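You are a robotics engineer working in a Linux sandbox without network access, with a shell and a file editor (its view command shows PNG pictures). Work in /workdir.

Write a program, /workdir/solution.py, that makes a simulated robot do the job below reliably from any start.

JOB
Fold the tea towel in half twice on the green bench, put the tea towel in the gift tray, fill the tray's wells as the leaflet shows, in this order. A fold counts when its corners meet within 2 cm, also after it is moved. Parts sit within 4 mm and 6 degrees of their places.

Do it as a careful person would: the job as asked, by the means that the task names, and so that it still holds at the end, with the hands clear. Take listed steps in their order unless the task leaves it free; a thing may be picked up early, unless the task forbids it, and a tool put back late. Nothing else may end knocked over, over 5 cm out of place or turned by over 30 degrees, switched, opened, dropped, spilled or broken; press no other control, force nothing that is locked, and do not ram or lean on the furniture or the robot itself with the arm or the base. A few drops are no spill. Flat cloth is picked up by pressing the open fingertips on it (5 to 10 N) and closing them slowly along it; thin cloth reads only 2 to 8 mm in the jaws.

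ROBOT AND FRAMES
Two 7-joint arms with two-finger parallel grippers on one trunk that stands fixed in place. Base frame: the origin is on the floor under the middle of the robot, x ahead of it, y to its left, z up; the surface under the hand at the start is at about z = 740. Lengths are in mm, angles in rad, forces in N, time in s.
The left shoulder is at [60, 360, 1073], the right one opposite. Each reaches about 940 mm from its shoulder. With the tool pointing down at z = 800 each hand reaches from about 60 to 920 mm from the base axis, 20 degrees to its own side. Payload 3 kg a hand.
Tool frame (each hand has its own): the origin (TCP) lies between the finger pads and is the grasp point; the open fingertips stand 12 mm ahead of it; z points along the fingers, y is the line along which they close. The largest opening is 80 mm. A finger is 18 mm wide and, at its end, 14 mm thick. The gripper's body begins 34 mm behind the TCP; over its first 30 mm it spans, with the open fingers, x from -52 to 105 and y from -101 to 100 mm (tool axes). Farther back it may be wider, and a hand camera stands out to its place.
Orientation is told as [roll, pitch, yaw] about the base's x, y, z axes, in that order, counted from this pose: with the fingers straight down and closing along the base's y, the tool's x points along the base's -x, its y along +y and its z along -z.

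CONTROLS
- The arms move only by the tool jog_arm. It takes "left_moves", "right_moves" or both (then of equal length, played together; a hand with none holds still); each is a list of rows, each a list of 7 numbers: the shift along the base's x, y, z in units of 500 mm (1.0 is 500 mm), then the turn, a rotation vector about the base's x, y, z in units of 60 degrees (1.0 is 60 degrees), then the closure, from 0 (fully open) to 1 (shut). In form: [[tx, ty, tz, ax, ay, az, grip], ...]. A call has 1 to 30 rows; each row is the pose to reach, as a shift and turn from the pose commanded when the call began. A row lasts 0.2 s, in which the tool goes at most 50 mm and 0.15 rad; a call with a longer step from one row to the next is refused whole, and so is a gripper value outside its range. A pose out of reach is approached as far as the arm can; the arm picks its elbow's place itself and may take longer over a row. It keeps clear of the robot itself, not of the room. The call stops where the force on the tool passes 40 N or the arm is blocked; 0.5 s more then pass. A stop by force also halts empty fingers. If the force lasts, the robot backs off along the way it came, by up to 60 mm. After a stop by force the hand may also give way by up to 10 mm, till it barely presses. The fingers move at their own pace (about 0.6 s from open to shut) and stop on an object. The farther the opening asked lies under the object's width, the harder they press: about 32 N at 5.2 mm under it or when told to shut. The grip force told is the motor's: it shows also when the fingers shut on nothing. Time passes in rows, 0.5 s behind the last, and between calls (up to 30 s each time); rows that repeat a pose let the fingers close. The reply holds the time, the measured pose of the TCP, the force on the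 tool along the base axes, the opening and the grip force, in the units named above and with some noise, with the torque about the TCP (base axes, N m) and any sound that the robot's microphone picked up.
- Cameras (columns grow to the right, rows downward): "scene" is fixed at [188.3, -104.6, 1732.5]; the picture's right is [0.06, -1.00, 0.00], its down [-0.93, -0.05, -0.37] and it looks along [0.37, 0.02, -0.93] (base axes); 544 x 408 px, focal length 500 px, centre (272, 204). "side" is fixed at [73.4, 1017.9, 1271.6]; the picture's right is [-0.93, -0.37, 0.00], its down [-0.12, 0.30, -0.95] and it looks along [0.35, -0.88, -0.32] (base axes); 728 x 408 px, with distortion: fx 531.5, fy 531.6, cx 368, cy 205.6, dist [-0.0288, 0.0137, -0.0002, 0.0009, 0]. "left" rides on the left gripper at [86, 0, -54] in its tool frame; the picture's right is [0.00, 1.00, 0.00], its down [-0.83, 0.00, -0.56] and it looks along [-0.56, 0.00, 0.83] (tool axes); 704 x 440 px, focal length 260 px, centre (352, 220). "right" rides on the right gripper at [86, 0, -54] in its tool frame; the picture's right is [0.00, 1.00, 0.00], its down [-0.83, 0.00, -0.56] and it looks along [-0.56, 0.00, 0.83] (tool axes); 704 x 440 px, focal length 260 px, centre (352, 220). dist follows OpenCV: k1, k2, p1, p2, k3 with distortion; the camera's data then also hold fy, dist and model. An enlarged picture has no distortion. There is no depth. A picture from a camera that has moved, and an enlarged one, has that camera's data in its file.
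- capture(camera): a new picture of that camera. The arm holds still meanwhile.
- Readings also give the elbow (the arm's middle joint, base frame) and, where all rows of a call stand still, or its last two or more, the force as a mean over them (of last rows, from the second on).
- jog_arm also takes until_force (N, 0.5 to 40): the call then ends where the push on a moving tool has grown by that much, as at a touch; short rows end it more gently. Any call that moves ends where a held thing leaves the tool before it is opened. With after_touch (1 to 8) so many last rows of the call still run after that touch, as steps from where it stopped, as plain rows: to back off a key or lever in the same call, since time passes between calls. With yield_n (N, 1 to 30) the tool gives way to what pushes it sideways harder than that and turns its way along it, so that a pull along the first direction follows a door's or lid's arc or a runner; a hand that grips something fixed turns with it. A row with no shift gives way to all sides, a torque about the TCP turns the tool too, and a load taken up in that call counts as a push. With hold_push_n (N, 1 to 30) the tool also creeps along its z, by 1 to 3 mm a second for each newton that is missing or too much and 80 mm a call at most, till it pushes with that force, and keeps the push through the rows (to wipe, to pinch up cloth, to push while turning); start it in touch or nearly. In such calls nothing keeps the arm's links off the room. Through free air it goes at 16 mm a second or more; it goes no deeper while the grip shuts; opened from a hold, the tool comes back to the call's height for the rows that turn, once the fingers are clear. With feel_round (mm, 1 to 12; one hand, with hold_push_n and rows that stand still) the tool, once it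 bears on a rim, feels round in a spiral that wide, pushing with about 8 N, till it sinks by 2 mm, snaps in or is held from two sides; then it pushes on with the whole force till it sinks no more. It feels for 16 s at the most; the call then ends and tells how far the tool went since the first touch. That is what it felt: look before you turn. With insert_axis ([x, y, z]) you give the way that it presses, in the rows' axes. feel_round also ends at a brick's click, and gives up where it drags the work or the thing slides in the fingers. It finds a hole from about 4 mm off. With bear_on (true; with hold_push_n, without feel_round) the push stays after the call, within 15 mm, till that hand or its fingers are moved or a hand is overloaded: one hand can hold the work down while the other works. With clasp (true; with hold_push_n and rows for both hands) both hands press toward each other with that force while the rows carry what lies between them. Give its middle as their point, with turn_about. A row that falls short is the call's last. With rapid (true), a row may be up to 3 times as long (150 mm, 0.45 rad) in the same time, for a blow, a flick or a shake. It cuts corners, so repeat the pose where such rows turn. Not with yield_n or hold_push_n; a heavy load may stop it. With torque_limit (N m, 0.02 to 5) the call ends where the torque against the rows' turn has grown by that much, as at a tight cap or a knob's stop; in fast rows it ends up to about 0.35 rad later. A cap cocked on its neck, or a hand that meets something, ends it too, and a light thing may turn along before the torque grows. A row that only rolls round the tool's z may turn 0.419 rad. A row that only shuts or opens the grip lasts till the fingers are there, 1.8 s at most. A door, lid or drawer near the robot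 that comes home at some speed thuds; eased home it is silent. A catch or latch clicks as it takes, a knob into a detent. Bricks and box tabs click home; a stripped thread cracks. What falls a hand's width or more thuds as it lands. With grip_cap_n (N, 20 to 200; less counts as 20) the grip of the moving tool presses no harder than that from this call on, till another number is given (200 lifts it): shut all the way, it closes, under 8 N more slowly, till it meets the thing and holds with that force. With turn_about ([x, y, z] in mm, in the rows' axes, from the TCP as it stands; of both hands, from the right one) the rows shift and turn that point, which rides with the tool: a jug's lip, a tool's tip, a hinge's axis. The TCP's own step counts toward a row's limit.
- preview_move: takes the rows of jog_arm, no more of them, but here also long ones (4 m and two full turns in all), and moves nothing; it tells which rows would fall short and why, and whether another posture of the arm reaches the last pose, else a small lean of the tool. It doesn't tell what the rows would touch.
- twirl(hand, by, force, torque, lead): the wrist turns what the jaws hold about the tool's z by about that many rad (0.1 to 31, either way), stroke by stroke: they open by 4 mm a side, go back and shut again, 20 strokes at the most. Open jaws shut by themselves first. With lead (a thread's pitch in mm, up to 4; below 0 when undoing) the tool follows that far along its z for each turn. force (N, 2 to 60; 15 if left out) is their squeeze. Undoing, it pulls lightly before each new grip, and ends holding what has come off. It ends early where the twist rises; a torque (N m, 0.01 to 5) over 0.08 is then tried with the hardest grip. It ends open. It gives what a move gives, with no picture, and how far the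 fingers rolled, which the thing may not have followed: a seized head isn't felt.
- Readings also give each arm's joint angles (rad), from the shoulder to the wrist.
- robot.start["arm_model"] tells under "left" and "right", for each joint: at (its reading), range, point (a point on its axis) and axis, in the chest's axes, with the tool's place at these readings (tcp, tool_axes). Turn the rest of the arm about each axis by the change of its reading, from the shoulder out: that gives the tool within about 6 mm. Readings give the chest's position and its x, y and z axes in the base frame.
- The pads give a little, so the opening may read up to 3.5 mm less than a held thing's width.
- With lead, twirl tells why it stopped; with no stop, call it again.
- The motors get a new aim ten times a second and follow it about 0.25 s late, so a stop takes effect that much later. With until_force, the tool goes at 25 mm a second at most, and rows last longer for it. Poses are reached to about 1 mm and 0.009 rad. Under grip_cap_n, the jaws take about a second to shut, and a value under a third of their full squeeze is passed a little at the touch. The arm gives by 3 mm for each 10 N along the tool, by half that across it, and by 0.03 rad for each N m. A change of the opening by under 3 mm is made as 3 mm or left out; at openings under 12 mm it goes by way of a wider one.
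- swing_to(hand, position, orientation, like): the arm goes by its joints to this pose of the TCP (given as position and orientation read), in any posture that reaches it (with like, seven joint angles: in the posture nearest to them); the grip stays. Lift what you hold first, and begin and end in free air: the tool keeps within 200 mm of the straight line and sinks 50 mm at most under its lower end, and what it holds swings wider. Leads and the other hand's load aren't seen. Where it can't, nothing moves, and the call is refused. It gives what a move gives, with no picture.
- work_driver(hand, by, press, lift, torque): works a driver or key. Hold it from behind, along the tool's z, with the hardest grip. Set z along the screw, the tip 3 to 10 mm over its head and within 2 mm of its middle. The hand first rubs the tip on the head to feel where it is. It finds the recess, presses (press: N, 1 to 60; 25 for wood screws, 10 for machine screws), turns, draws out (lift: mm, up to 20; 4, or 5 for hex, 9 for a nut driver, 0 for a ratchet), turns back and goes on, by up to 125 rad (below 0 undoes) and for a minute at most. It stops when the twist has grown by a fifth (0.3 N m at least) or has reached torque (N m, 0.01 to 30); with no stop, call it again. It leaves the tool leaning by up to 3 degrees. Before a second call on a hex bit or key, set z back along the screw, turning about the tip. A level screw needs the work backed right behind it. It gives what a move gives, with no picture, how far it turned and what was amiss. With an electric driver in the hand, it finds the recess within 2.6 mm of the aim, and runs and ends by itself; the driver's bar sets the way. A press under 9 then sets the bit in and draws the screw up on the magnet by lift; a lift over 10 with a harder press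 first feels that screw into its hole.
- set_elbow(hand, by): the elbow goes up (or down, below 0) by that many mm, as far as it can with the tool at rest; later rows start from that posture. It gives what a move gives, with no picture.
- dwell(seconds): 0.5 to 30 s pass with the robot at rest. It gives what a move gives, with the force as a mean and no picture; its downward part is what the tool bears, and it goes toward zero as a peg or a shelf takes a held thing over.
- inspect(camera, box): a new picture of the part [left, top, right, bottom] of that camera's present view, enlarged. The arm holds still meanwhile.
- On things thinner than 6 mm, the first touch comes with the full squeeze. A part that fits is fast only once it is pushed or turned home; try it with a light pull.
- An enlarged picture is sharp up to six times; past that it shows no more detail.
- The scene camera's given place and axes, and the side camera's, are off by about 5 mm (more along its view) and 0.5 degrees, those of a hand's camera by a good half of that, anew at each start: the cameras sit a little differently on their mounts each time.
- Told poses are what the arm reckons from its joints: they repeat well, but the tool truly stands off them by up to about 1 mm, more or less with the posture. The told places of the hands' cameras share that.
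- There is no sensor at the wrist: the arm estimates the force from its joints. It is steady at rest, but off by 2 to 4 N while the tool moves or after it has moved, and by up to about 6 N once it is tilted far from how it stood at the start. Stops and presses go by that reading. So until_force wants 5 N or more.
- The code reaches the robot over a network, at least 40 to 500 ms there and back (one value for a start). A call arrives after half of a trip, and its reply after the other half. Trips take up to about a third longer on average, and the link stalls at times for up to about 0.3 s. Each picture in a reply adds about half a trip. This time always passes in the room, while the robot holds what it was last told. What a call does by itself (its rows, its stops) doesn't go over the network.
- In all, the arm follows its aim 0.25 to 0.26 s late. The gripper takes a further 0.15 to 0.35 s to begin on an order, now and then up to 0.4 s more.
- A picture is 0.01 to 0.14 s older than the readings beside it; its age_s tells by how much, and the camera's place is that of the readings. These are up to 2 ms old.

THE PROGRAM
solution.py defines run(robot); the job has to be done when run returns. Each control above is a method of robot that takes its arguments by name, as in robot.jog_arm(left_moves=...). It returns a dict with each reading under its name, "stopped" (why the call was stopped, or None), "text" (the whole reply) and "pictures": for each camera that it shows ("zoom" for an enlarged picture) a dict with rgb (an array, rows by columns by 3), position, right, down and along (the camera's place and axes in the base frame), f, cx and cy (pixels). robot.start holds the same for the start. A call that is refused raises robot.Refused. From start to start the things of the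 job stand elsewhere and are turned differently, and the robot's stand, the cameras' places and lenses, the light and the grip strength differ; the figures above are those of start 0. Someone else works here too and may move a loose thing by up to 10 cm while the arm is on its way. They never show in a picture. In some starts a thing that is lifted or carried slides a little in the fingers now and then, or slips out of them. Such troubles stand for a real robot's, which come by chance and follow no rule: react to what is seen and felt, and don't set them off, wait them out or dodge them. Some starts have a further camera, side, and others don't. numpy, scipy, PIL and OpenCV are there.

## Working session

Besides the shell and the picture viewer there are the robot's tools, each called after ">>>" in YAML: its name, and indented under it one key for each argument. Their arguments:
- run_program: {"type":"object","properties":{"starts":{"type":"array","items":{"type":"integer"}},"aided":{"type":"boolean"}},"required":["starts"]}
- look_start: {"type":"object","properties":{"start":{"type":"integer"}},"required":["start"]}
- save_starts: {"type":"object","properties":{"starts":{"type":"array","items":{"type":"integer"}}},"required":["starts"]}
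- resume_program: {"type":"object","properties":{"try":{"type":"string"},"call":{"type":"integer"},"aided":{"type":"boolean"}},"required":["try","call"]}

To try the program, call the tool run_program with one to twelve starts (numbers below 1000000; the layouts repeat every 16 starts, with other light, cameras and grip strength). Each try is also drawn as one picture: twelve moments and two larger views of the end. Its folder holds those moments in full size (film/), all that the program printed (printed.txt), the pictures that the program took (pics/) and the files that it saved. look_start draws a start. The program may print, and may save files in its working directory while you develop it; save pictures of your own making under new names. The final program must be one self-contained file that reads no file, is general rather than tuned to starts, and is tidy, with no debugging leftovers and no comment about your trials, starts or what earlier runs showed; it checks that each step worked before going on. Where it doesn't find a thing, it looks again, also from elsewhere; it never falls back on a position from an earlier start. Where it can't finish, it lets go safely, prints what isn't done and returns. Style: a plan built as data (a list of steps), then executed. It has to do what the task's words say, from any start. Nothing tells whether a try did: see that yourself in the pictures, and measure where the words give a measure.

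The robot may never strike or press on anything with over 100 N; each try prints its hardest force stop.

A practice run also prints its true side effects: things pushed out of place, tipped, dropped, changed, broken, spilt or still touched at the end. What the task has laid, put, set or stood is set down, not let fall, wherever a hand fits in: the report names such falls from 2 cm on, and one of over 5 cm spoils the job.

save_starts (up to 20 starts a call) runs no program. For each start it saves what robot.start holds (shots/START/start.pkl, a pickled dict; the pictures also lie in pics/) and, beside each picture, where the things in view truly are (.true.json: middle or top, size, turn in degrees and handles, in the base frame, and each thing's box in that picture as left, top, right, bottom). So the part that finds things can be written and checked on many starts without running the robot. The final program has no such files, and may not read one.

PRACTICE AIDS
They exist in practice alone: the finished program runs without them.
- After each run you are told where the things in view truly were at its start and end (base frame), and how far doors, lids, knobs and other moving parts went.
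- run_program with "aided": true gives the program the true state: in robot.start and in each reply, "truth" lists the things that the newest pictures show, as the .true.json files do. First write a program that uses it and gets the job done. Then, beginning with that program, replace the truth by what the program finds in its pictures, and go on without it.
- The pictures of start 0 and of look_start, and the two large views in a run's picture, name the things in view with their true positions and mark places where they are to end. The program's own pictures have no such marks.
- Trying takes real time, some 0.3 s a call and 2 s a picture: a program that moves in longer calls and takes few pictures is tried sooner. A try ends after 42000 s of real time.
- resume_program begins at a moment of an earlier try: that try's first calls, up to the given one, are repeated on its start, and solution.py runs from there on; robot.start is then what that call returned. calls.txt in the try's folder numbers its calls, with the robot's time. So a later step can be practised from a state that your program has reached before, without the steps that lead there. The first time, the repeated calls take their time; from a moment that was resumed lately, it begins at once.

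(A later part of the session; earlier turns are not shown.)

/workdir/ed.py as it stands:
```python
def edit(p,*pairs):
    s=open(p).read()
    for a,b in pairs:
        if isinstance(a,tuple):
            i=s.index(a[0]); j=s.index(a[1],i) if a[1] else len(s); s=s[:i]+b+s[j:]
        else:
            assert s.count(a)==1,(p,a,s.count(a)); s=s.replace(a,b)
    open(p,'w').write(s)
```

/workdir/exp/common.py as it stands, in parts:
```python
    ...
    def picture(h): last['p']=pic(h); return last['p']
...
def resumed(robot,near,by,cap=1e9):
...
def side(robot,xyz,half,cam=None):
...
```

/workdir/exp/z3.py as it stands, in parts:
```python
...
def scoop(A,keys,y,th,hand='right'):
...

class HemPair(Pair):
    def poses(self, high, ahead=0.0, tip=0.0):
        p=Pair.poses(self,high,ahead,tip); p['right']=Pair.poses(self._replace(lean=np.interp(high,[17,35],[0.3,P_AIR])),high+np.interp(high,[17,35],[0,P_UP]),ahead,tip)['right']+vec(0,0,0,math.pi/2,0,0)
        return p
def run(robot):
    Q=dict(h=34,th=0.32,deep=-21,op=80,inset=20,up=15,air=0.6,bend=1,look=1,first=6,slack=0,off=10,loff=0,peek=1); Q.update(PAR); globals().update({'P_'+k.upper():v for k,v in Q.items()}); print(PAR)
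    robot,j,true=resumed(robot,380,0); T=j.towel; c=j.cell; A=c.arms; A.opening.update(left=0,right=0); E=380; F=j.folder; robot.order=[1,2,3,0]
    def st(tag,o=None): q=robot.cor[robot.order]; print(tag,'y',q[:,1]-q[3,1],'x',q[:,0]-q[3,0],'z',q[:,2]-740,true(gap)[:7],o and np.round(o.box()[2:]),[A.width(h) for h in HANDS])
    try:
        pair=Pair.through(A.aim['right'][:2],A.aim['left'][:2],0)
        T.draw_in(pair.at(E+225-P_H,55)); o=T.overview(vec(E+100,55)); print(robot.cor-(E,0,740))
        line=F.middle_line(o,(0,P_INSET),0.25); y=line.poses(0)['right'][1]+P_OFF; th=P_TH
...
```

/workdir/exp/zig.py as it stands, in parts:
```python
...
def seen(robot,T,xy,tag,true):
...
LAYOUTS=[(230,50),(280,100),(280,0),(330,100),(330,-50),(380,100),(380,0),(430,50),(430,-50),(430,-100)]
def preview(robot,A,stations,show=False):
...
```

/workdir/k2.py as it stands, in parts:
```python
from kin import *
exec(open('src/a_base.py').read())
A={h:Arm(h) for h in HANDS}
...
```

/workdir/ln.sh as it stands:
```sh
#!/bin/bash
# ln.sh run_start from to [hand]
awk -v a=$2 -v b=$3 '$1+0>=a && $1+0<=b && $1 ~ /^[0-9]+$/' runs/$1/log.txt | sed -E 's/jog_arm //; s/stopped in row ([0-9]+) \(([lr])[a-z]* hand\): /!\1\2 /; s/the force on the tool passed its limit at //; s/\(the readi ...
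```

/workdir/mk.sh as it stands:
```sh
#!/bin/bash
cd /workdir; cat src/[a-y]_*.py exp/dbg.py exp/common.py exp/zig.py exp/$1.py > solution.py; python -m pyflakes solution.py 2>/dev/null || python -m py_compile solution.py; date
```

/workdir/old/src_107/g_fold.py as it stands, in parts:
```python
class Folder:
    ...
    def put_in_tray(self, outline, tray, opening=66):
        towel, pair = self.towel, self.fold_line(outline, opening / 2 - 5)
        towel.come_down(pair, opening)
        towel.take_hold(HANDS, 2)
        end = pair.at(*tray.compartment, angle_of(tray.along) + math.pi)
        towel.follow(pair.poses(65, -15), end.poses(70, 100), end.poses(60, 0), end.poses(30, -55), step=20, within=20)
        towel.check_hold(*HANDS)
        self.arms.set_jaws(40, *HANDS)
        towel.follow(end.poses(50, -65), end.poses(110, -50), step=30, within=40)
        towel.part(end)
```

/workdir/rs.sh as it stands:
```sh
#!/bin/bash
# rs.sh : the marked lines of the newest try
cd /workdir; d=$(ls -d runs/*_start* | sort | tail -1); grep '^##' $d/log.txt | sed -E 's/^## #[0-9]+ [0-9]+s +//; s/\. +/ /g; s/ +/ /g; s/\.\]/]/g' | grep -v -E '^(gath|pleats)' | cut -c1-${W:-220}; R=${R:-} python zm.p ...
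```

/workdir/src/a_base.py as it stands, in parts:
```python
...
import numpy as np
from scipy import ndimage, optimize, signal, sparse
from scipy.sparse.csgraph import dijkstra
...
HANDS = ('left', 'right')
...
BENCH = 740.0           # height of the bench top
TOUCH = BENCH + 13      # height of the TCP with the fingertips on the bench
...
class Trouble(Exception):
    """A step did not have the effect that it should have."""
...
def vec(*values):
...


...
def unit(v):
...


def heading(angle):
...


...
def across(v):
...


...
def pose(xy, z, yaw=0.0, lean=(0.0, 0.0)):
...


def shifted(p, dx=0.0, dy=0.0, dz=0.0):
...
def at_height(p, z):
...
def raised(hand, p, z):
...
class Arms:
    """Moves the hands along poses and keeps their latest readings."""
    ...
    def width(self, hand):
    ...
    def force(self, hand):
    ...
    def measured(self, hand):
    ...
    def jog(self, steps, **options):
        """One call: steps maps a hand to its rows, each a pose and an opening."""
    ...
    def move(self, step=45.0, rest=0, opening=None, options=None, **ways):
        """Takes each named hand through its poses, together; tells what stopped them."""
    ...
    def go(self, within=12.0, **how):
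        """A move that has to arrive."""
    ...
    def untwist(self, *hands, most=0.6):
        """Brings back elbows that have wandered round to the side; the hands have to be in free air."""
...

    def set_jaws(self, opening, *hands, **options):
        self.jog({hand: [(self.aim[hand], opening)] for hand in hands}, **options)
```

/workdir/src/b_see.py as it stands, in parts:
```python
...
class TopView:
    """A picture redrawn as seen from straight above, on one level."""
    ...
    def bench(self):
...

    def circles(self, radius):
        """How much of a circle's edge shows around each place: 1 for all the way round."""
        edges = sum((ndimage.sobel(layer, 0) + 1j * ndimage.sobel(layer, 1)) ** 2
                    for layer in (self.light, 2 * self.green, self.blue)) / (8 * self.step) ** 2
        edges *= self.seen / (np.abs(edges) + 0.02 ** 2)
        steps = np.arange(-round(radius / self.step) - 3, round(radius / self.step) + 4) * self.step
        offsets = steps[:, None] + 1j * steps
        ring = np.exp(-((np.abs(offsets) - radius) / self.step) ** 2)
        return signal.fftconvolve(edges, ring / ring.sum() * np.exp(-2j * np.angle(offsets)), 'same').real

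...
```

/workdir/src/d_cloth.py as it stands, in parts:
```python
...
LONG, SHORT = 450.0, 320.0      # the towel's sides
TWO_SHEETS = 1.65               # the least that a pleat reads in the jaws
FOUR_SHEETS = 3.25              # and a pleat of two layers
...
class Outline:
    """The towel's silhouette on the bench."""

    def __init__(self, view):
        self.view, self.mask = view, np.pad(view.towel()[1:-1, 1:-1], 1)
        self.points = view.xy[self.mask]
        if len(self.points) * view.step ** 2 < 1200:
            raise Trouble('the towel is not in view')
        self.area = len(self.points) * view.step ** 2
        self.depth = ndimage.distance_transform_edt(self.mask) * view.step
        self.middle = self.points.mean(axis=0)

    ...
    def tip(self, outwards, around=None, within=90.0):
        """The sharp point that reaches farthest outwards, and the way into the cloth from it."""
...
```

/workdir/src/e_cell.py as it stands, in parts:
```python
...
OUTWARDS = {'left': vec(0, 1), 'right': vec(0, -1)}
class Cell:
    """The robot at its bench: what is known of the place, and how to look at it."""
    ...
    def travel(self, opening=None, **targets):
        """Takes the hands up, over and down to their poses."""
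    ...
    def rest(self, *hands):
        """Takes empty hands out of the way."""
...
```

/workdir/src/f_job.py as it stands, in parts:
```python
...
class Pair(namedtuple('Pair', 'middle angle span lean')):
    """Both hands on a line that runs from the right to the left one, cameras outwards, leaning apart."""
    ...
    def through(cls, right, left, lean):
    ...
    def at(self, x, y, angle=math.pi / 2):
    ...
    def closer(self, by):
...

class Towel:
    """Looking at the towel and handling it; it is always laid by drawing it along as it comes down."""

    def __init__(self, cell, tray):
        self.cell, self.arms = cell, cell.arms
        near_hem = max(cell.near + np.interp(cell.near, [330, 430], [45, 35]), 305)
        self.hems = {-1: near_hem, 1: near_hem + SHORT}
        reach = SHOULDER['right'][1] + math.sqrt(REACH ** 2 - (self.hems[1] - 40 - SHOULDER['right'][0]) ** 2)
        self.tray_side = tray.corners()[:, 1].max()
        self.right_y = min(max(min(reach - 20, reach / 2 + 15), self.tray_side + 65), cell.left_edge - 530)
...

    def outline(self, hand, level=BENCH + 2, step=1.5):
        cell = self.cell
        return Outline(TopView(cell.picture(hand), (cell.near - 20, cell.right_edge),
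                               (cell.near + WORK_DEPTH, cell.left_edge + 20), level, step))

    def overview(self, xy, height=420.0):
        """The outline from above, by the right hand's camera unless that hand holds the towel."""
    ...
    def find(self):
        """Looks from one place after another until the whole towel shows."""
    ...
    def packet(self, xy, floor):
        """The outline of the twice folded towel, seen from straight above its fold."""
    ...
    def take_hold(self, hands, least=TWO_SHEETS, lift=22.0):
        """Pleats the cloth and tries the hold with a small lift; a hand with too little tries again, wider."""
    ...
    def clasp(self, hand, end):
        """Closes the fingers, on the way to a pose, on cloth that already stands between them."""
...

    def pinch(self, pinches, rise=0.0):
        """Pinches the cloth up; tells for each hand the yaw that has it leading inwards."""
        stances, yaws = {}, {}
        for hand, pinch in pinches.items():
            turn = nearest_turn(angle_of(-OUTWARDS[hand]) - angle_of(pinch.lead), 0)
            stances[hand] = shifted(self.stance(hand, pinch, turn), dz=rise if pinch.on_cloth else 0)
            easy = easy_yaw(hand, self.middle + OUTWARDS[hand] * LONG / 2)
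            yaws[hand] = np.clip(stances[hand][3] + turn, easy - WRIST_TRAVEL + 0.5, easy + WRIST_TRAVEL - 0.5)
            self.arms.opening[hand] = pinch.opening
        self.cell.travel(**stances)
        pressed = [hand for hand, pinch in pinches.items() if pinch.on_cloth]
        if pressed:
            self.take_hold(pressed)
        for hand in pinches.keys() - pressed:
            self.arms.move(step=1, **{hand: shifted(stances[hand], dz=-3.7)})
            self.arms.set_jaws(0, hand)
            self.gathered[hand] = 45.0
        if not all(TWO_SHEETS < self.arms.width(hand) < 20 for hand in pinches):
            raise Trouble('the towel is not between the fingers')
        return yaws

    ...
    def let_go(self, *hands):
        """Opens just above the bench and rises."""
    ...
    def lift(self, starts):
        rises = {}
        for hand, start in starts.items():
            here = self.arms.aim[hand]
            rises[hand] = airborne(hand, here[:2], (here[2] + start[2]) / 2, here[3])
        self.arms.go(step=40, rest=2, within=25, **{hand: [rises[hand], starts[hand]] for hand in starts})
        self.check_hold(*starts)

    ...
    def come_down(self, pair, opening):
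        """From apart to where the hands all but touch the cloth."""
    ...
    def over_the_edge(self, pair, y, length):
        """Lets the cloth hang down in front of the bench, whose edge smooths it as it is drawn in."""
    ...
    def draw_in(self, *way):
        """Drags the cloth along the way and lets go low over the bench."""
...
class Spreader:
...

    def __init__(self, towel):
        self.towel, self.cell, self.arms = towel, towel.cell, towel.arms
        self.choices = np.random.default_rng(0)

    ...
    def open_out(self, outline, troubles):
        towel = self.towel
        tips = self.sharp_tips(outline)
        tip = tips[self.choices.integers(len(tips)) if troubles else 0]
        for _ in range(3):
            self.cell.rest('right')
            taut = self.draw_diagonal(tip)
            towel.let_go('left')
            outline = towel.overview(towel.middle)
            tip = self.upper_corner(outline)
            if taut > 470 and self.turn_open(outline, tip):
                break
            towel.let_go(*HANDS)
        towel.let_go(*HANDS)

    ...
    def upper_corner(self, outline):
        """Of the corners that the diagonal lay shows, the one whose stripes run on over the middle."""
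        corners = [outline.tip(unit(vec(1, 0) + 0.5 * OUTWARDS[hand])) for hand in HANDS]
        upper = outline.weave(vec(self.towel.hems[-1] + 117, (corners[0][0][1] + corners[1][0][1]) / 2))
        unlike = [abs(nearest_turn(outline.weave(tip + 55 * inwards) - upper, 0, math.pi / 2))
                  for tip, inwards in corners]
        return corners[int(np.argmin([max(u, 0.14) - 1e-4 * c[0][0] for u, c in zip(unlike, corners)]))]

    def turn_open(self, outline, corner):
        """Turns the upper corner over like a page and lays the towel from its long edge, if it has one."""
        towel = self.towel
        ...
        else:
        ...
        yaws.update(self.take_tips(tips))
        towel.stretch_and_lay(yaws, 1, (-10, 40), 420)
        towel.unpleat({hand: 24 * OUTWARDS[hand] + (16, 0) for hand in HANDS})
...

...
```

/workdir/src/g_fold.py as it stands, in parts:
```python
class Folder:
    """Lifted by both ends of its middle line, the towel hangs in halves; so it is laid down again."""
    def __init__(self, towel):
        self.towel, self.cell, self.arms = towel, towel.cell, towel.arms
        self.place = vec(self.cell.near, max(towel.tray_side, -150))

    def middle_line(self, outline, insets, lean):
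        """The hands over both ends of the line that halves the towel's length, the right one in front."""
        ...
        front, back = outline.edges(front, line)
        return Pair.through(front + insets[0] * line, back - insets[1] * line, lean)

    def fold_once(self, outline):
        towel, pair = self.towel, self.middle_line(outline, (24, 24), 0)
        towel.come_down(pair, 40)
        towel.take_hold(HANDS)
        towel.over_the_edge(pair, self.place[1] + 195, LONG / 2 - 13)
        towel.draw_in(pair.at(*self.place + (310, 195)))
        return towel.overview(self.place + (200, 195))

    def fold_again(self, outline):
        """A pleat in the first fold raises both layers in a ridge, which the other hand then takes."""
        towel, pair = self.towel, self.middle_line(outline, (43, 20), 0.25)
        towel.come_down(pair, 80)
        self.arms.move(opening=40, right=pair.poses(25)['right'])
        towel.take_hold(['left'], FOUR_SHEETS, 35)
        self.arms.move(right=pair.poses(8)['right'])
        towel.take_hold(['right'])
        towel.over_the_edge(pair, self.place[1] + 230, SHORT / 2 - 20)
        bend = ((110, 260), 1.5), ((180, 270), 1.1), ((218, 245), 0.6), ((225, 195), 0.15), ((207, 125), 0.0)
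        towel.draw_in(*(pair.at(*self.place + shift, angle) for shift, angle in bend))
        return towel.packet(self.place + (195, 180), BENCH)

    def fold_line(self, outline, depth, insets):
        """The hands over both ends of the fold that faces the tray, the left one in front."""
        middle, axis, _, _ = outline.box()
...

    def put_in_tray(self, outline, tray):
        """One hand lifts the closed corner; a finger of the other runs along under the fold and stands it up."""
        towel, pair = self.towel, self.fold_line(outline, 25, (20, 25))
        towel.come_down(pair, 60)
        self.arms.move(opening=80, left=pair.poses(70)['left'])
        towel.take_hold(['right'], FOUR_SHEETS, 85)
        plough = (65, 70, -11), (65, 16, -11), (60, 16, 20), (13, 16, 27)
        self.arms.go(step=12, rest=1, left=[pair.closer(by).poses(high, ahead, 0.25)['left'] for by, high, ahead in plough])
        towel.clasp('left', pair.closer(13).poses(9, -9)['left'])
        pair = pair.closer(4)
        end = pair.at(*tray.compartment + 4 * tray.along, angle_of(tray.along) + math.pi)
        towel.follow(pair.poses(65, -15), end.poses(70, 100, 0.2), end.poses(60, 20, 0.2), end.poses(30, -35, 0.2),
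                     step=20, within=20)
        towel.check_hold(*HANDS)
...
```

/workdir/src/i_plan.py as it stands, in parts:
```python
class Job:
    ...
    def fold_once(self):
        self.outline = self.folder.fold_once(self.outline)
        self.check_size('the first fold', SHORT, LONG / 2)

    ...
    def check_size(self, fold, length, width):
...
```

View /workdir/v/a.png

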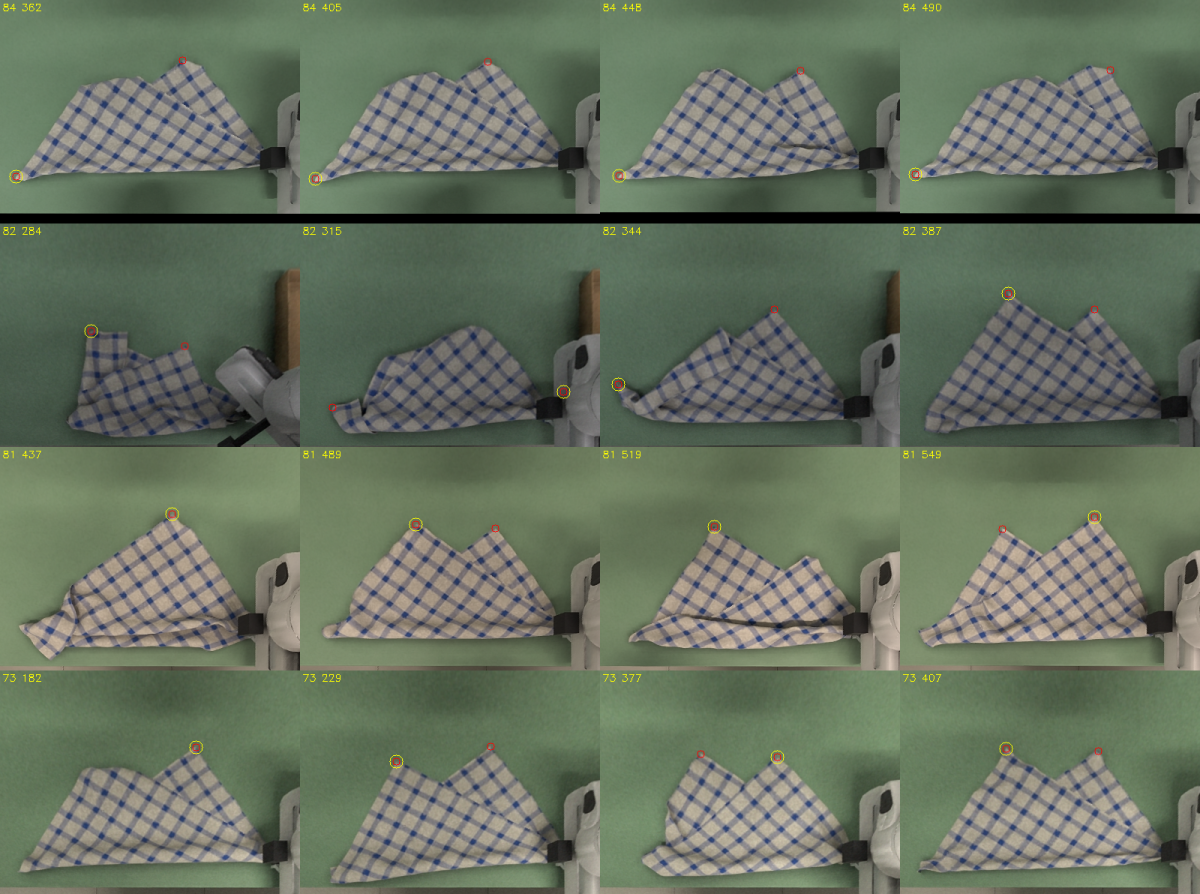

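```bash
cd /workdir; python - <<'E'
from ed import edit
edit('src/b_see.py',("""    def circles(self, radius):""",'''    def near_edge(self, guess):
        """The x at which the bench begins, from the lines of the view that cross that edge."""
        close = np.abs(self.xy[:, 0, 0] - guess) < 16
        green = self.bench()[close]
        crossing = green[-1] & ~green[0] & self.seen[close][0]
        if crossing.sum() < 50:
            raise Trouble("the bench's edge is not in view")
        return self.xy[close][-1, 0, 0] - self.step * (stats.trim_mean(green.sum(axis=0)[crossing], 0.25) - 0.5)

    def circles(self, radius):'''))
edit('src/a_base.py',("signal, sparse","signal, sparse, stats"),
("""    def set_jaws(""",'''    def raise_elbows(self, *hands):
        """Does the same for elbows that have only begun to wander, with the hands at rest."""
        for hand in hands:
            if abs(self.reading[hand + '_joint angles'][2]) > 0.25:
                with contextlib.suppress(self.robot.Refused):
                    self.reading.update(self.robot.set_elbow(hand=hand, by=200))

    def set_jaws('''))
edit('src/f_job.py',("""class Towel:
""",'''class HemPair(Pair):
    """The same with the right hand's jaws turned onto the line, for holding a hem by its faces."""

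    def poses(self, high, ahead=0.0, tip=0.0):
        aloft = np.interp(high, [17, 35], [0, 1])
        right = Pair(*self[:3], 0.3 + 0.3 * aloft).poses(high + 15 * aloft, ahead, tip)['right']
        return {**super().poses(high, ahead, tip), 'right': right + pose((0, 0), 0, math.pi / 2)}


class Towel:
'''),
("""    def outline(self, hand, level=BENCH + 2, step=1.5):
        cell = self.cell
        return Outline(TopView(cell.picture(hand), (cell.near - 20, cell.right_edge),""","""    def outline(self, hand, level=BENCH + 2, step=1.5):
        cell = self.cell
        return Outline(TopView(cell.picture(hand), (cell.near - 20, cell.right_edge),"""),
("""    def pinch(self, pinches, rise=0.0):""",'''    def scoop(self, y):
        """A finger of the right hand turns up the hems that overhang the bench; the other closes on them."""
        near = self.cell.near
        lean = np.interp(near, [290, 320], [0.315, 0.36])       # less where the robot's stand is close
        closing, deep = vec(math.cos(lean), math.sin(lean)), 4.5 - 80 * math.sin(lean)

        def row(out, high, opening):
            x, z = vec(near - out, BENCH + high) + opening / 2 * closing + 12 * across(closing)
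            return pose((x, y), z, math.pi / 2, (lean, 0)), opening

        way = (38, deep, 80), (6, deep, 80), (6, 6, 80), (2, 9, 24), (-2, 8, 0)
        self.cell.travel(opening=80, right=row(*way[0])[0])
        for start, end in itertools.pairwise(way):
            if self.arms.jog({'right': [row(*point) for point in np.linspace(start, end, 8)[1:]] + [row(*end)]}):
                raise Trouble('the hand met something at the hem')
        if self.arms.width('right') < TWO_SHEETS:
            raise Trouble('the hems are not between the fingers')

    def pinch(self, pinches, rise=0.0):'''),
("""        rises = {}
""","""        self.arms.raise_elbows(*starts)
        rises = {}
"""),
("tips[self.choices.integers(len(tips)) if troubles else 0]","tips[self.choices.integers(np.clip(troubles, 1, len(tips)))]"),
("""        corners = [outline.tip(unit(vec(1, 0) + 0.5 * OUTWARDS[hand])) for hand in HANDS]
""","""        behind = self.towel.middle + (240, 20)
        corners = [outline.tip(unit(vec(1, 0) + 0.5 * OUTWARDS[hand]), behind, 315) for hand in HANDS]
"""),("(-10, 40), 420)","(-10, 40), 400)"))
edit('src/d_cloth.py',("""    def __init__(self, view):
        self.view, self.mask = view, np.pad(view.towel()[1:-1, 1:-1], 1)
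""","""    def __init__(self, view, beyond=0.0):
        self.view, self.mask = view, np.pad(view.towel()[1:-1, 1:-1], 1) & (view.xy[..., 0] > beyond)
"""))
s=open('src/g_fold.py').read()
a=s.index('    def fold_once'); b=s.index('    def fold_line')
s=s[:a]+'''    def fold_once(self, outline):
        """It is left with both hems a little over the bench's edge."""
        towel, pair = self.towel, self.middle_line(outline, (24, 24))
        near = self.cell.near = outline.view.near_edge(self.cell.near)
        towel.come_down(pair, 40)
        towel.take_hold(HANDS)
        towel.over_the_edge(pair, self.side + 195, LONG / 2 - 13)
        towel.draw_in(pair.at(near + 191, self.side + 195))
        return Outline(towel.overview(vec(near + 200, self.side + 195)).view, near + 3)

    def fold_again(self, outline):
        """The hems are held beside the middle, since the fold comes to lie along the finger's side."""
        towel, line = self.towel, self.middle_line(outline, (0, 20)).poses(0)
        towel.scoop(line['right'][1] + 14)
        pair = HemPair.through(self.arms.aim['right'][:2], line['left'][:2], 0.25)
        self.cell.travel(opening=80, left=pair.poses(8)['left'])
        towel.take_hold(['left'])
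        towel.over_the_edge(pair, self.side + 230, SHORT / 2 - 20)
        place = vec(self.cell.near, self.side)
        towel.draw_in(*(pair.at(*place + shift, angle) for shift, angle in self.BEND))
        return towel.packet(place + (195, 180), BENCH)

'''+s[b:]
open('src/g_fold.py','w').write(s)
edit('src/g_fold.py',("""    def __init__(self, towel):""","""    # The way, and the angle of the fold along it, that turns the folded towel towards the tray.
    BEND = ((110, 260), 1.5), ((180, 270), 1.1), ((218, 245), 0.6), ((222, 195), 0.1), ((195, 130), -0.15)

    def __init__(self, towel):"""),
("self.place = vec(self.cell.near, max(towel.tray_side, -150))","self.side = max(towel.tray_side, -150)"),
("def middle_line(self, outline, insets, lean)","def middle_line(self, outline, insets)"),("back - insets[1] * line, lean)","back - insets[1] * line, 0)"),
("""        self.arms.move(opening=80, left=pair.poses(70)['left'])
        towel.take_hold(['right'], FOUR_SHEETS, 85)
        plough = (65, 70, -11), (65, 16, -11), (60, 16, 20), (13, 16, 27)
        self.arms.go(step=12, rest=1, left=[pair.closer(by).poses(high, ahead, 0.25)['left'] for by, high, ahead in plough])
        towel.clasp('left', pair.closer(13).poses(9, -9)['left'])
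""","""        self.arms.move(opening=80, left=pair.poses(70)['left'])
        towel.take_hold(['right'], FOUR_SHEETS, 85)
        self.plough(pair)
"""),
("""    def put_in_tray(self, outline, tray):
        \"\"\"One hand lifts the closed corner; a finger of the other runs along under the fold and stands it up.\"\"\"
""",'''    def plough(self, pair):
        """A finger of the left hand runs along under the lifted fold and stands it up between the jaws."""
        for deeper in 0, 7, 14:
            way = (65, 70, -11), (65, 16, -11), (60, 16, 20 + deeper), (13, 16, 27 + deeper)
            self.arms.go(step=12, rest=1, left=[pair.closer(by).poses(high, ahead, 0.25)['left'] for by, high, ahead in way])
            self.towel.clasp('left', pair.closer(13).poses(9, deeper - 9)['left'])
            if self.arms.width('left') > FOUR_SHEETS:
                return
            self.towel.let_go('left')
        raise Trouble('the fold does not come between the fingers')

    def put_in_tray(self, outline, tray):
        """Takes it by the fold, the closed corner first, and draws it in over the tray's wall."""
'''),
("pair.at(*tray.compartment + 4 * tray.along,","pair.at(*tray.compartment,"),
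("end.poses(60, 20, 0.2), end.poses(30, -35, 0.2),\n                     step=20","end.poses(60, 20, 0.2), end.poses(36, -55, 0.2),\n                     end.poses(26, -38, 0.2), step=20"))
edit('src/i_plan.py',("self.check_size('the first fold', SHORT, LONG / 2)","self.check_size('the first fold', SHORT, LONG / 2 - 22)"))
E
python --version; sed -n 1,75p src/g_fold.py | tail -32; cat exp/y5.py | head -30
```

```text
Python 3.13.15
    def fold_line(self, outline, depth, insets):
        """The hands over both ends of the fold that faces the tray, the left one in front."""
        middle, axis, _, _ = outline.box()
        axis = axis * math.copysign(1, axis[0])
        spots = [outline.edges(middle + 80 * out, across(axis))[0] + depth * across(axis) for out in (axis, -axis)]
        return Pair.through(*(outline.edges(spot, out)[1] - inset * out
                              for spot, out, inset in zip(spots, (axis, -axis), insets)), 0.25)

    def plough(self, pair):
        """A finger of the left hand runs along under the lifted fold and stands it up between the jaws."""
        for deeper in 0, 7, 14:
            way = (65, 70, -11), (65, 16, -11), (60, 16, 20 + deeper), (13, 16, 27 + deeper)
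            self.arms.go(step=12, rest=1, left=[pair.closer(by).poses(high, ahead, 0.25)['left'] for by, high, ahead in way])
            self.towel.clasp('left', pair.closer(13).poses(9, deeper - 9)['left'])
            if self.arms.width('left') > FOUR_SHEETS:
                return
            self.towel.let_go('left')
        raise Trouble('the fold does not come between the fingers')

    def put_in_tray(self, outline, tray):
        """Takes it by the fold, the closed corner first, and draws it in over the tray's wall."""
        towel, pair = self.towel, self.fold_line(outline, 25, (20, 25))
        towel.come_down(pair, 60)
        self.arms.move(opening=80, left=pair.poses(70)['left'])
        towel.take_hold(['right'], FOUR_SHEETS, 85)
        self.plough(pair)
        pair = pair.closer(4)
        end = pair.at(*tray.compartment, angle_of(tray.along) + math.pi)
        towel.follow(pair.poses(65, -15), end.poses(70, 100, 0.2), end.poses(60, 20, 0.2), end.poses(36, -55, 0.2),
                     end.poses(26, -38, 0.2), step=20, within=20)
        towel.check_hold(*HANDS)
        self.arms.set_jaws(40, *HANDS)
def run(robot):
    robot,j,true=resumed(robot,380,0); c=j.cell; A=c.arms
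    c.travel(left=c.rest_pose('left'),right=pose((450,50),1106)); st=[]
    nop=lambda *a,**k:None
    Towel.follow=lambda t,*s,**k:st.extend(s); Towel.take_hold=Towel.check_hold=Towel.overview=Towel.part=Arms.set_jaws=nop
    Cell.travel=lambda c,opening=None,**t:st.extend([{h:raised(h,t[h],1000) for h in t},t])
    def margin(op,pair):
        Folder.middle_line=Folder.fold_line=lambda *a:p
        for less in 60,40,20,0:
            p=pair._replace(span=pair.span-less); st.clear(); op(); r=preview(robot,A,st)
            if r=='ok': return less if less==60 else (less,last)
            last=r[r.find('(')+1:][:36]
        return r[:100]
    for k,(near,by) in enumerate(LAYOUTS):
        c.near,c.left_edge=near,by+640; j.tray.strip=vec(near+170,by-382); j.tray.compartment=j.tray.strip+(0,139); T=Towel(c,j.tray); F=Folder(T); ts=T.tray_side
        print(near,by,'f1',margin(lambda:F.fold_once(0),Pair(T.middle,0,272,0)),'f2',margin(lambda:F.fold_again(0),Pair(vec(near+205,ts+195),0,180,0.25)),
              'tray',margin(lambda:F.put_in_tray(0,j.tray),Pair(vec(near+235,ts+125),math.pi,180,0.25)))
```

```bash
cd /workdir; cat > exp/z4.py <<'E'
def run(robot):
    tt=[t for t in robot.start['truth'] if t['name']=='green bench'][0]['top']; near,by=tt[0]-365,tt[1]
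    robot,j,true=resumed(robot,near,by); c=j.cell; A=c.arms; T=j.towel; F=j.folder
    c.rest('left')
    for dz in 0,-2,-4:
        lean=0.315; x,z=vec(near-38,BENCH+4.5-80*math.sin(lean)+dz)+40*heading(lean)+12*across(heading(lean)); p=pose((x,F.side+209),z,math.pi/2,(lean,0))
        c.travel(opening=80,right=shifted(p,dz=8)); s=A.move(step=1,options={'until_force':8},right=p); print(dz,s,A.measured('right')[2]-z,A.force('right'),'REACH' if 'out of reach' in A.reading['text'] else '')
    c.travel(left=pose((542,432),860,2.0)); c.travel(left=pose((420,100),860,-1.0)); c.travel(left=pose((542,432),860,1.0))
    J=lambda:np.round(A.reading['left_joint angles'],2); print(J(),A.measured('left')); t=robot.t
    A.reading.update(robot.set_elbow(hand='left',by=200)); print(J(),A.measured('left'),robot.t-t,A.reading['text'][:200]); A.move(left=shifted(A.aim['left'],dz=10)); print(A.measured('left'))
    if near>250: return
    c.rest('left'); c.travel(right=pose((450,50),1106)); A.untwist(*HANDS,most=0.2); st=[]
    def cur(): return st[-1] if st else dict(A.aim)
    nop=lambda *a,**k:None
    def move(a,step=0,rest=0,opening=0,options=0,within=0,**w):
        for i in range(len(np.atleast_2d(next(iter(w.values()))))): st.append({**cur(),**{h:np.atleast_2d(w[h])[i] for h in w}})
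    Arms.go=Arms.move=move; Towel.take_hold=Towel.check_hold=Towel.packet=Towel.part=Arms.set_jaws=Towel.clasp=nop; Arms.width=lambda *a:5
    Cell.travel=lambda c,opening=None,**t:st.extend([{**cur(),**{h:raised(h,t[h],1000) for h in t}},{**cur(),**t}])
    home=A.aim['right']
    def scoop(t,y): p=pose((c.near-2,y),760,math.pi/2,(0.33,0)); c.travel(right=p); A.aim['right']=p
    Towel.scoop=scoop
    def tryit(op,p):
        Folder.middle_line=Folder.fold_line=lambda *a:p
        st.clear(); op(); A.aim['right']=home; r=preview(robot,A,st[:30]); return r[r.find('row'):][:70] if r!='ok' else r
    for near,by in LAYOUTS:
        c.near,c.left_edge=near,by+640; j.tray.strip=vec(near+170,by-382); j.tray.compartment=j.tray.strip+(0,139); T=Towel(c,j.tray); F=Folder(T); (dx,dy),an=F.BEND[-1]
        print(near,by,'f2',tryit(lambda:F.fold_again(0),Pair(vec(near+94,F.side+195),0,184,0)),'tray',[tryit(lambda:F.put_in_tray(0,j.tray),Pair(vec(near+dx,F.side+dy),math.pi+an,s,0.25)) for s in (180,160)])
E
./mk.sh z4
```

```text
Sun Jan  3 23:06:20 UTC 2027
```

>>> run_program:
  starts: [4,12]
  aided: true

```text
start 4: the program ran to its end; ended at 63 s after 47 calls; force stops 0; side effects: none; picture: runs/127_start4/film.png
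truly, at the start (base frame, mm): tea towel middle [423.0, 206.0, 757.0], its own corners [[384.0, 123.0, 741.0], [470.0, 92.0, 741.0], [375.0, 312.0, 741.0], [327.0, 231.0, 748.0]], 29% lying open; green bench top [595.0, 50.0, 740.0], turned 90.0 degrees; gift tray top [400.0, -193.0, 744.0], turned 90.0 degrees; copper cup middle [655.0, -164.0, 770.0], turned 138.0 degrees; copper cup middle [638.0, 12.0, 770.0], turned -98.0 degrees; tea tin middle [488.0, -7.0, 775.0], turned 15.0 degrees; pocket flask middle [666.0, -290.0, 820.0], turned -115.0 degrees; gift tray middle [400.0, -230.0, 757.0], turned -90.0 degrees; large mug box middle [890.0, -390.0, 840.0], turned -88.0 degrees; gift leaflet middle [842.0, -62.0, 873.0], turned -93.0 degrees; large mug box middle [890.0, -500.0, 840.0], turned -91.0 degrees
truly, at the end (base frame, mm): tea towel middle [423.0, 206.0, 757.0], its own corners [[384.0, 123.0, 741.0], [470.0, 92.0, 741.0], [375.0, 312.0, 741.0], [327.0, 231.0, 748.0]], 29% lying open; green bench top [595.0, 50.0, 740.0], turned 90.0 degrees; gift tray top [400.0, -193.0, 744.0], turned 90.0 degrees; copper cup middle [655.0, -164.0, 770.0], turned 138.0 degrees; copper cup middle [638.0, 12.0, 770.0], turned -98.0 degrees; tea tin middle [488.0, -7.0, 775.0], turned 15.0 degrees; pocket flask middle [666.0, -290.0, 820.0], turned -115.0 degrees

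start 12: the program ran to its end; ended at 37 s after 13 calls; force stops 0; side effects: none; picture: runs/127_start12/film.png
truly, at the start (base frame, mm): tea towel middle [414.0, 227.0, 755.0], its own corners [[376.0, 155.0, 741.0], [448.0, 114.0, 745.0], [373.0, 339.0, 741.0], [305.0, 349.0, 741.0]], 30% lying open; green bench top [645.0, 0.0, 740.0], turned 90.0 degrees; gift tray top [450.0, -243.0, 744.0], turned 90.0 degrees; copper cup middle [716.0, -53.0, 770.0], turned -96.0 degrees; copper cup middle [708.0, -138.0, 770.0], turned 49.0 degrees; tea tin middle [730.0, -265.0, 775.0], turned 8.0 degrees; pocket flask middle [619.0, -82.0, 820.0], turned 153.0 degrees; gift tray middle [450.0, -280.0, 757.0], turned -90.0 degrees; gift leaflet middle [900.0, -50.0, 873.0], turned -90.0 degrees; large mug box middle [940.0, -440.0, 840.0], turned -88.0 degrees
truly, at the end (base frame, mm): tea towel middle [414.0, 227.0, 755.0], its own corners [[376.0, 155.0, 741.0], [448.0, 114.0, 745.0], [373.0, 339.0, 741.0], [305.0, 349.0, 741.0]], 30% lying open; green bench top [645.0, 0.0, 740.0], turned 90.0 degrees; gift tray top [450.0, -243.0, 744.0], turned 90.0 degrees; copper cup middle [716.0, -53.0, 770.0], turned -96.0 degrees; copper cup middle [708.0, -138.0, 770.0], turned 49.0 degrees; tea tin middle [730.0, -265.0, 775.0], turned 8.0 degrees; pocket flask middle [619.0, -82.0, 820.0], turned 153.0 degrees; gift tray middle [450.0, -280.0, 757.0], turned -90.0 degrees
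```

```bash
cd /workdir; grep -h '^##' runs/127_start*/log.txt | cut -c1-260
```

```text
## #3 11s 0 None -0.31689769786441957 [ 0.3 -1.4 -0.7] 
## #5 16s -2 None -0.016897697864465044 [ 0.3 -1.1 -0.2] 
## #7 20s -4 None 0.18310230213558043 [ 0.8 -0.1  0.1] 
## #11 36s [-0.2  0.2  0.   2.4 -0.   0.5  0.9] [542.4 431.8 859.7   1.   -0.   -0. ]
## #12 36s [-0.2  0.2  0.   2.4 -0.   0.5  0.9] [542.4 431.8 859.7   1.   -0.   -0. ] 0.8999999999999986 time: 36.5left_position: [542.4, 431.8, 859.7]left_orientation: [0.0, 0.002, 1.0]left_ft_force: [-1.1, 0.1, 0.3]left_torque: [-0.05, -0.27, 0.1]left_width:
## #13 37s [542.2 431.8 869.7   1.   -0.   -0. ]
## #3 12s 0 None 3.2831023021354895 [0.9 0.2 2.5] REACH
## #5 16s -2 None 5.7831023021354895 [2.1 0.3 0.8] REACH
## #7 20s -4 None 7.383102302135512 [ 0.8 -1.7  0.3] REACH
## #11 37s [-0.3  0.2  0.2  2.4 -0.1  0.5  0.9] [541.9 431.9 860.    1.    0.    0. ]
## #12 38s [-0.3  0.2  0.2  2.4 -0.1  0.5  0.9] [541.9 431.8 860.    1.    0.    0. ] 1.2999999999999972 time: 38.3left_position: [541.9, 431.8, 860.0]left_orientation: [0.0, -0.003, 1.0]left_ft_force: [-1.5, 0.7, 0.6]left_torque: [-0.23, -0.52, -0.08]left_wid
## #13 39s [541.8 432.  869.9   1.    0.    0. ]
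## #17 52s  pleats [5, 5]
## #20 52s 230 50 f2 row 3, 4, 5, 6, 15, 16, 17, 18 (row 3: the arm would meet the other ar tray ['ok', 'row 7, 8 (row 7: the arm would meet the other arm; short by 26.0 mm an']
## #20 52s  pleats [5, 5]
## #23 52s 280 100 f2 row 3, 4, 5, 6, 15, 16, 17, 18 (row 3: the arm would meet the other ar tray ['row 7 (row 7: the arm would meet the other arm; short by 16.0 mm and 0', 'row 7, 8, 9 (row 7: the arm would meet the other arm; short by 33.0 mm']
## #23 52s  pleats [5, 5]
## #26 52s 280 0 f2 row 3, 4, 5, 6, 15, 16, 17, 18 (row 3: the arm would meet the other ar tray ['ok', 'row 7, 8, 9 (row 7: the arm would meet the other arm; short by 37.0 mm']
## #26 52s  pleats [5, 5]
## #29 52s 330 100 f2 row 3, 4, 5, 6, 15, 16, 17, 18 (row 3: the arm would meet the other ar tray ['row 7, 8, 9 (row 7: the arm would meet the other arm; short by 24.0 mm', 'row 7, 8, 9 (row 7: the arm would meet the other arm; short by 39.0 mm']
## #29 52s  pleats [5, 5]
## #32 52s 330 -50 f2 row 3, 4, 5, 6, 15, 16, 17, 18 (row 3: the arm would meet the other ar tray ['row 7 (row 7: the arm would meet the other arm; short by 26.0 mm and 0', 'row 7, 8, 9 (row 7: the arm would meet the other arm; short by 43.0 mm']
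## #32 52s  pleats [5, 5]
## #35 52s 380 100 f2 row 3, 4, 5, 6, 15, 16, 17, 18 (row 3: the arm would meet the other ar tray ['row 7, 8, 9 (row 7: the arm would meet the other arm; short by 37.0 mm', 'row 7, 8, 9 (row 7: the arm would meet the other arm; short by 48.0 mm']
## #35 52s  pleats [5, 5]
## #38 52s 380 0 f2 row 3, 4, 5, 6, 15, 16, 17, 18 (row 3: the arm would meet the other ar tray ['row 7, 8, 9 (row 7: the arm would meet the other arm; short by 41.0 mm', 'row 7, 8, 9 (row 7: the arm would meet the other arm; short by 54.0 mm']
## #38 52s  pleats [5, 5]
## #41 52s 430 50 f2 row 3, 4, 5, 6, 14, 15, 16, 17, 18 (row 3: the arm would meet the othe tray ['row 7, 8, 9 (row 7: the arm would meet the other arm; short by 54.0 mm', 'row 7, 8, 9, 10 (row 7: the arm would meet the other arm; short by 65.']
## #41 52s  pleats [5, 5]
## #44 52s 430 -50 f2 row 3, 4, 5, 6, 14, 15, 16, 17, 18 (row 3: the arm would meet the othe tray ['row 7, 8, 9 (row 7: the arm would meet the other arm; short by 54.0 mm', 'row 7, 8, 9, 10 (row 7: the arm would meet the other arm; short by 62.']
## #44 52s  pleats [5, 5]
## #47 52s 430 -100 f2 row 3, 4, 5, 6, 14, 15, 16, 17, 18 (row 3: the arm would meet the othe tray ['row 7, 8, 9 (row 7: the arm would meet the other arm; short by 54.0 mm', 'row 7, 8, 9, 10 (row 7: the arm would meet the other arm; short by 62.']
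```

```bash
cd /workdir; W=330 ./ln.sh 126_start56 12 24 | sed -E 's/ F\[[^]]*\]//g; s/ J[-0-9.,]*//g; s/hand out of reach, approached as far as the arm can//'; grep -h -E 'put_in_tray.*REACH' runs/120*/log.txt | sed -E 's/ F\[[^]]*\]//g; s/ J[-0-9.,]*//g; s/hand out of reach, approached as far as the arm can//' | cut -c1-230
```

```text
12 scoop t=616  | l [380 660 1080] w80.2 | r [377 68 759] w2.7
13 travel t=621  | l [528 173 1016] w80.2 | r [377 69 759] w2.7
14 travel t=624  | l [565 51 762] w80.2 | r [377 68 759] w2.7
15 pleat>press>touch_down t=626  | l [566 52 755] w80.2 | r [377 68 759] w2.7
16 take_hold>pleat>press t=636  | l [566 51 756] w7.2 | r [377 68 759] w2.7
17 take_hold t=638  | l [565 51 775] w6.8 | r [377 68 759] w2.7
18 over_the_edge>follow t=644  | l [346 188 922] w3.4 | r [346 -1 939] w2.7
19 over_the_edge>follow t=646  | l [429 188 792] w3.4 | r [429 -1 808] w2.7
20 draw_in>follow t=653  | l [680 -11 770] w3.4 | r [493 -12 770] w2.7
21 draw_in>set_jaws t=654  | l [680 -11 770] w39.5 | r [492 -12 770] w39.5
22 draw_in>follow t=656  | l [680 -11 842] w39.5 | r [493 -13 859] w39.5
23 draw_in>part t=659  | l [688 118 1002] w79.4 | r [484 -142 1018] w79.8
24 packet>travel t=664  | l [379 661 1079] w79.4 | r [575 3 966] w79.8
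303 jog_arm put_in_tray>put_in_tray t=780  | l [499 104 815] w79.8 | r [674 104 759] w60.0 REACH left : row 2 (row 2: the arm would meet the other arm; short by 8.0 mm and 0.0 rad)
307 jog_arm put_in_tray>put_in_tray t=795  | l [514 102 816] w79.8 | r [673 104 836] w4.6 REACH left : row 2 (row 2: the arm would meet the other arm; short by 8.0 mm and 0.035 rad)
```

```bash
cd /workdir; python - <<'E'
from ed import edit
s=open('exp/z4.py').read()
a=s.index("    for dz in"); b=s.index("    c.rest('left'); c.travel(right")
s=s[:a]+s[b:]
s=s.replace("c.rest('left'); c.travel(right=pose((450,50),1106))","c.travel(left=pose((480,330),1050,-1.5),right=pose((480,-50),1050,1.5))")
s=s.replace("Towel.take_hold=Towel.check_hold","Towel.take_hold=lambda t,h,l=0,lift=22:move(0,**{x:at_height(cur()[x],TOUCH+lift) for x in h}); Towel.check_hold")
s=s.replace("r[r.find('row'):][:70]","(r[r.find('row'):].replace('the arm would meet the other arm; short by','arms')[:50])").replace("for s in (180,160)","for s in (180,165)")
open('exp/z4.py','w').write(s)
E
./mk.sh z4
```

```text
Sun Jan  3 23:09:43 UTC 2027
```

>>> run_program:
  starts: [8]
  aided: true

```text
start 8: the program ran to its end; ended at 12 s after 34 calls; force stops 0; side effects: none; picture: runs/128_start8/film.png
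truly, at the start (base frame, mm): tea towel middle [589.0, 253.0, 759.0], its own corners [[551.0, 177.0, 741.0], [627.0, 156.0, 741.0], [574.0, 331.0, 741.0], [508.0, 360.0, 741.0]], 26% lying open; green bench top [745.0, 0.0, 740.0], turned 90.0 degrees; gift tray top [550.0, -243.0, 744.0], turned 90.0 degrees; copper cup middle [661.0, -60.0, 770.0], turned 137.0 degrees; copper cup middle [758.0, -225.0, 770.0], turned -139.0 degrees; tea tin middle [805.0, -10.0, 775.0], turned 116.0 degrees; pocket flask middle [778.0, -418.0, 820.0], turned 134.0 degrees; gift tray middle [550.0, -280.0, 757.0], turned -90.0 degrees
truly, at the end (base frame, mm): tea towel middle [589.0, 253.0, 759.0], its own corners [[551.0, 177.0, 741.0], [627.0, 156.0, 741.0], [574.0, 331.0, 741.0], [508.0, 360.0, 741.0]], 26% lying open; green bench top [745.0, 0.0, 740.0], turned 90.0 degrees; gift tray top [550.0, -243.0, 744.0], turned 90.0 degrees; copper cup middle [661.0, -60.0, 770.0], turned 137.0 degrees; copper cup middle [758.0, -225.0, 770.0], turned -139.0 degrees; tea tin middle [805.0, -10.0, 775.0], turned 116.0 degrees; pocket flask middle [778.0, -418.0, 820.0], turned 134.0 degrees; gift tray middle [550.0, -280.0, 757.0], turned -90.0 degrees
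```

```bash
cd /workdir; ./rs.sh
```

```text
230 50 f2 ok tray ['ok', 'ok']
280 100 f2 ok tray ['ok', 'ok']
280 0 f2 ok tray ['ok', 'ok']
330 100 f2 ok tray ['ok', 'ok']
330 -50 f2 ok tray ['ok', 'ok']
380 100 f2 ok tray ['row 8 (row 8: arms 21.0 mm and 0.07 rad; another p', 'row 8, 9 (row 8: arms 30.0 mm and 0.122 rad; anoth']
380 0 f2 ok tray ['ok', 'ok']
430 50 f2 ok tray ['row 8, 9, 10 (row 8: arms 40.0 mm and 0.157 rad; a', 'row 8, 9, 10 (row 8: arms 48.0 mm and 0.192 rad; a']
430 -50 f2 ok tray ['ok', 'row 8 (row 8: arms 33.0 mm and 0.122 rad; another ']
430 -100 f2 ok tray ['ok', 'row 8 (row 8: arms 33.0 mm and 0.122 rad; another ']
23:10:21
```

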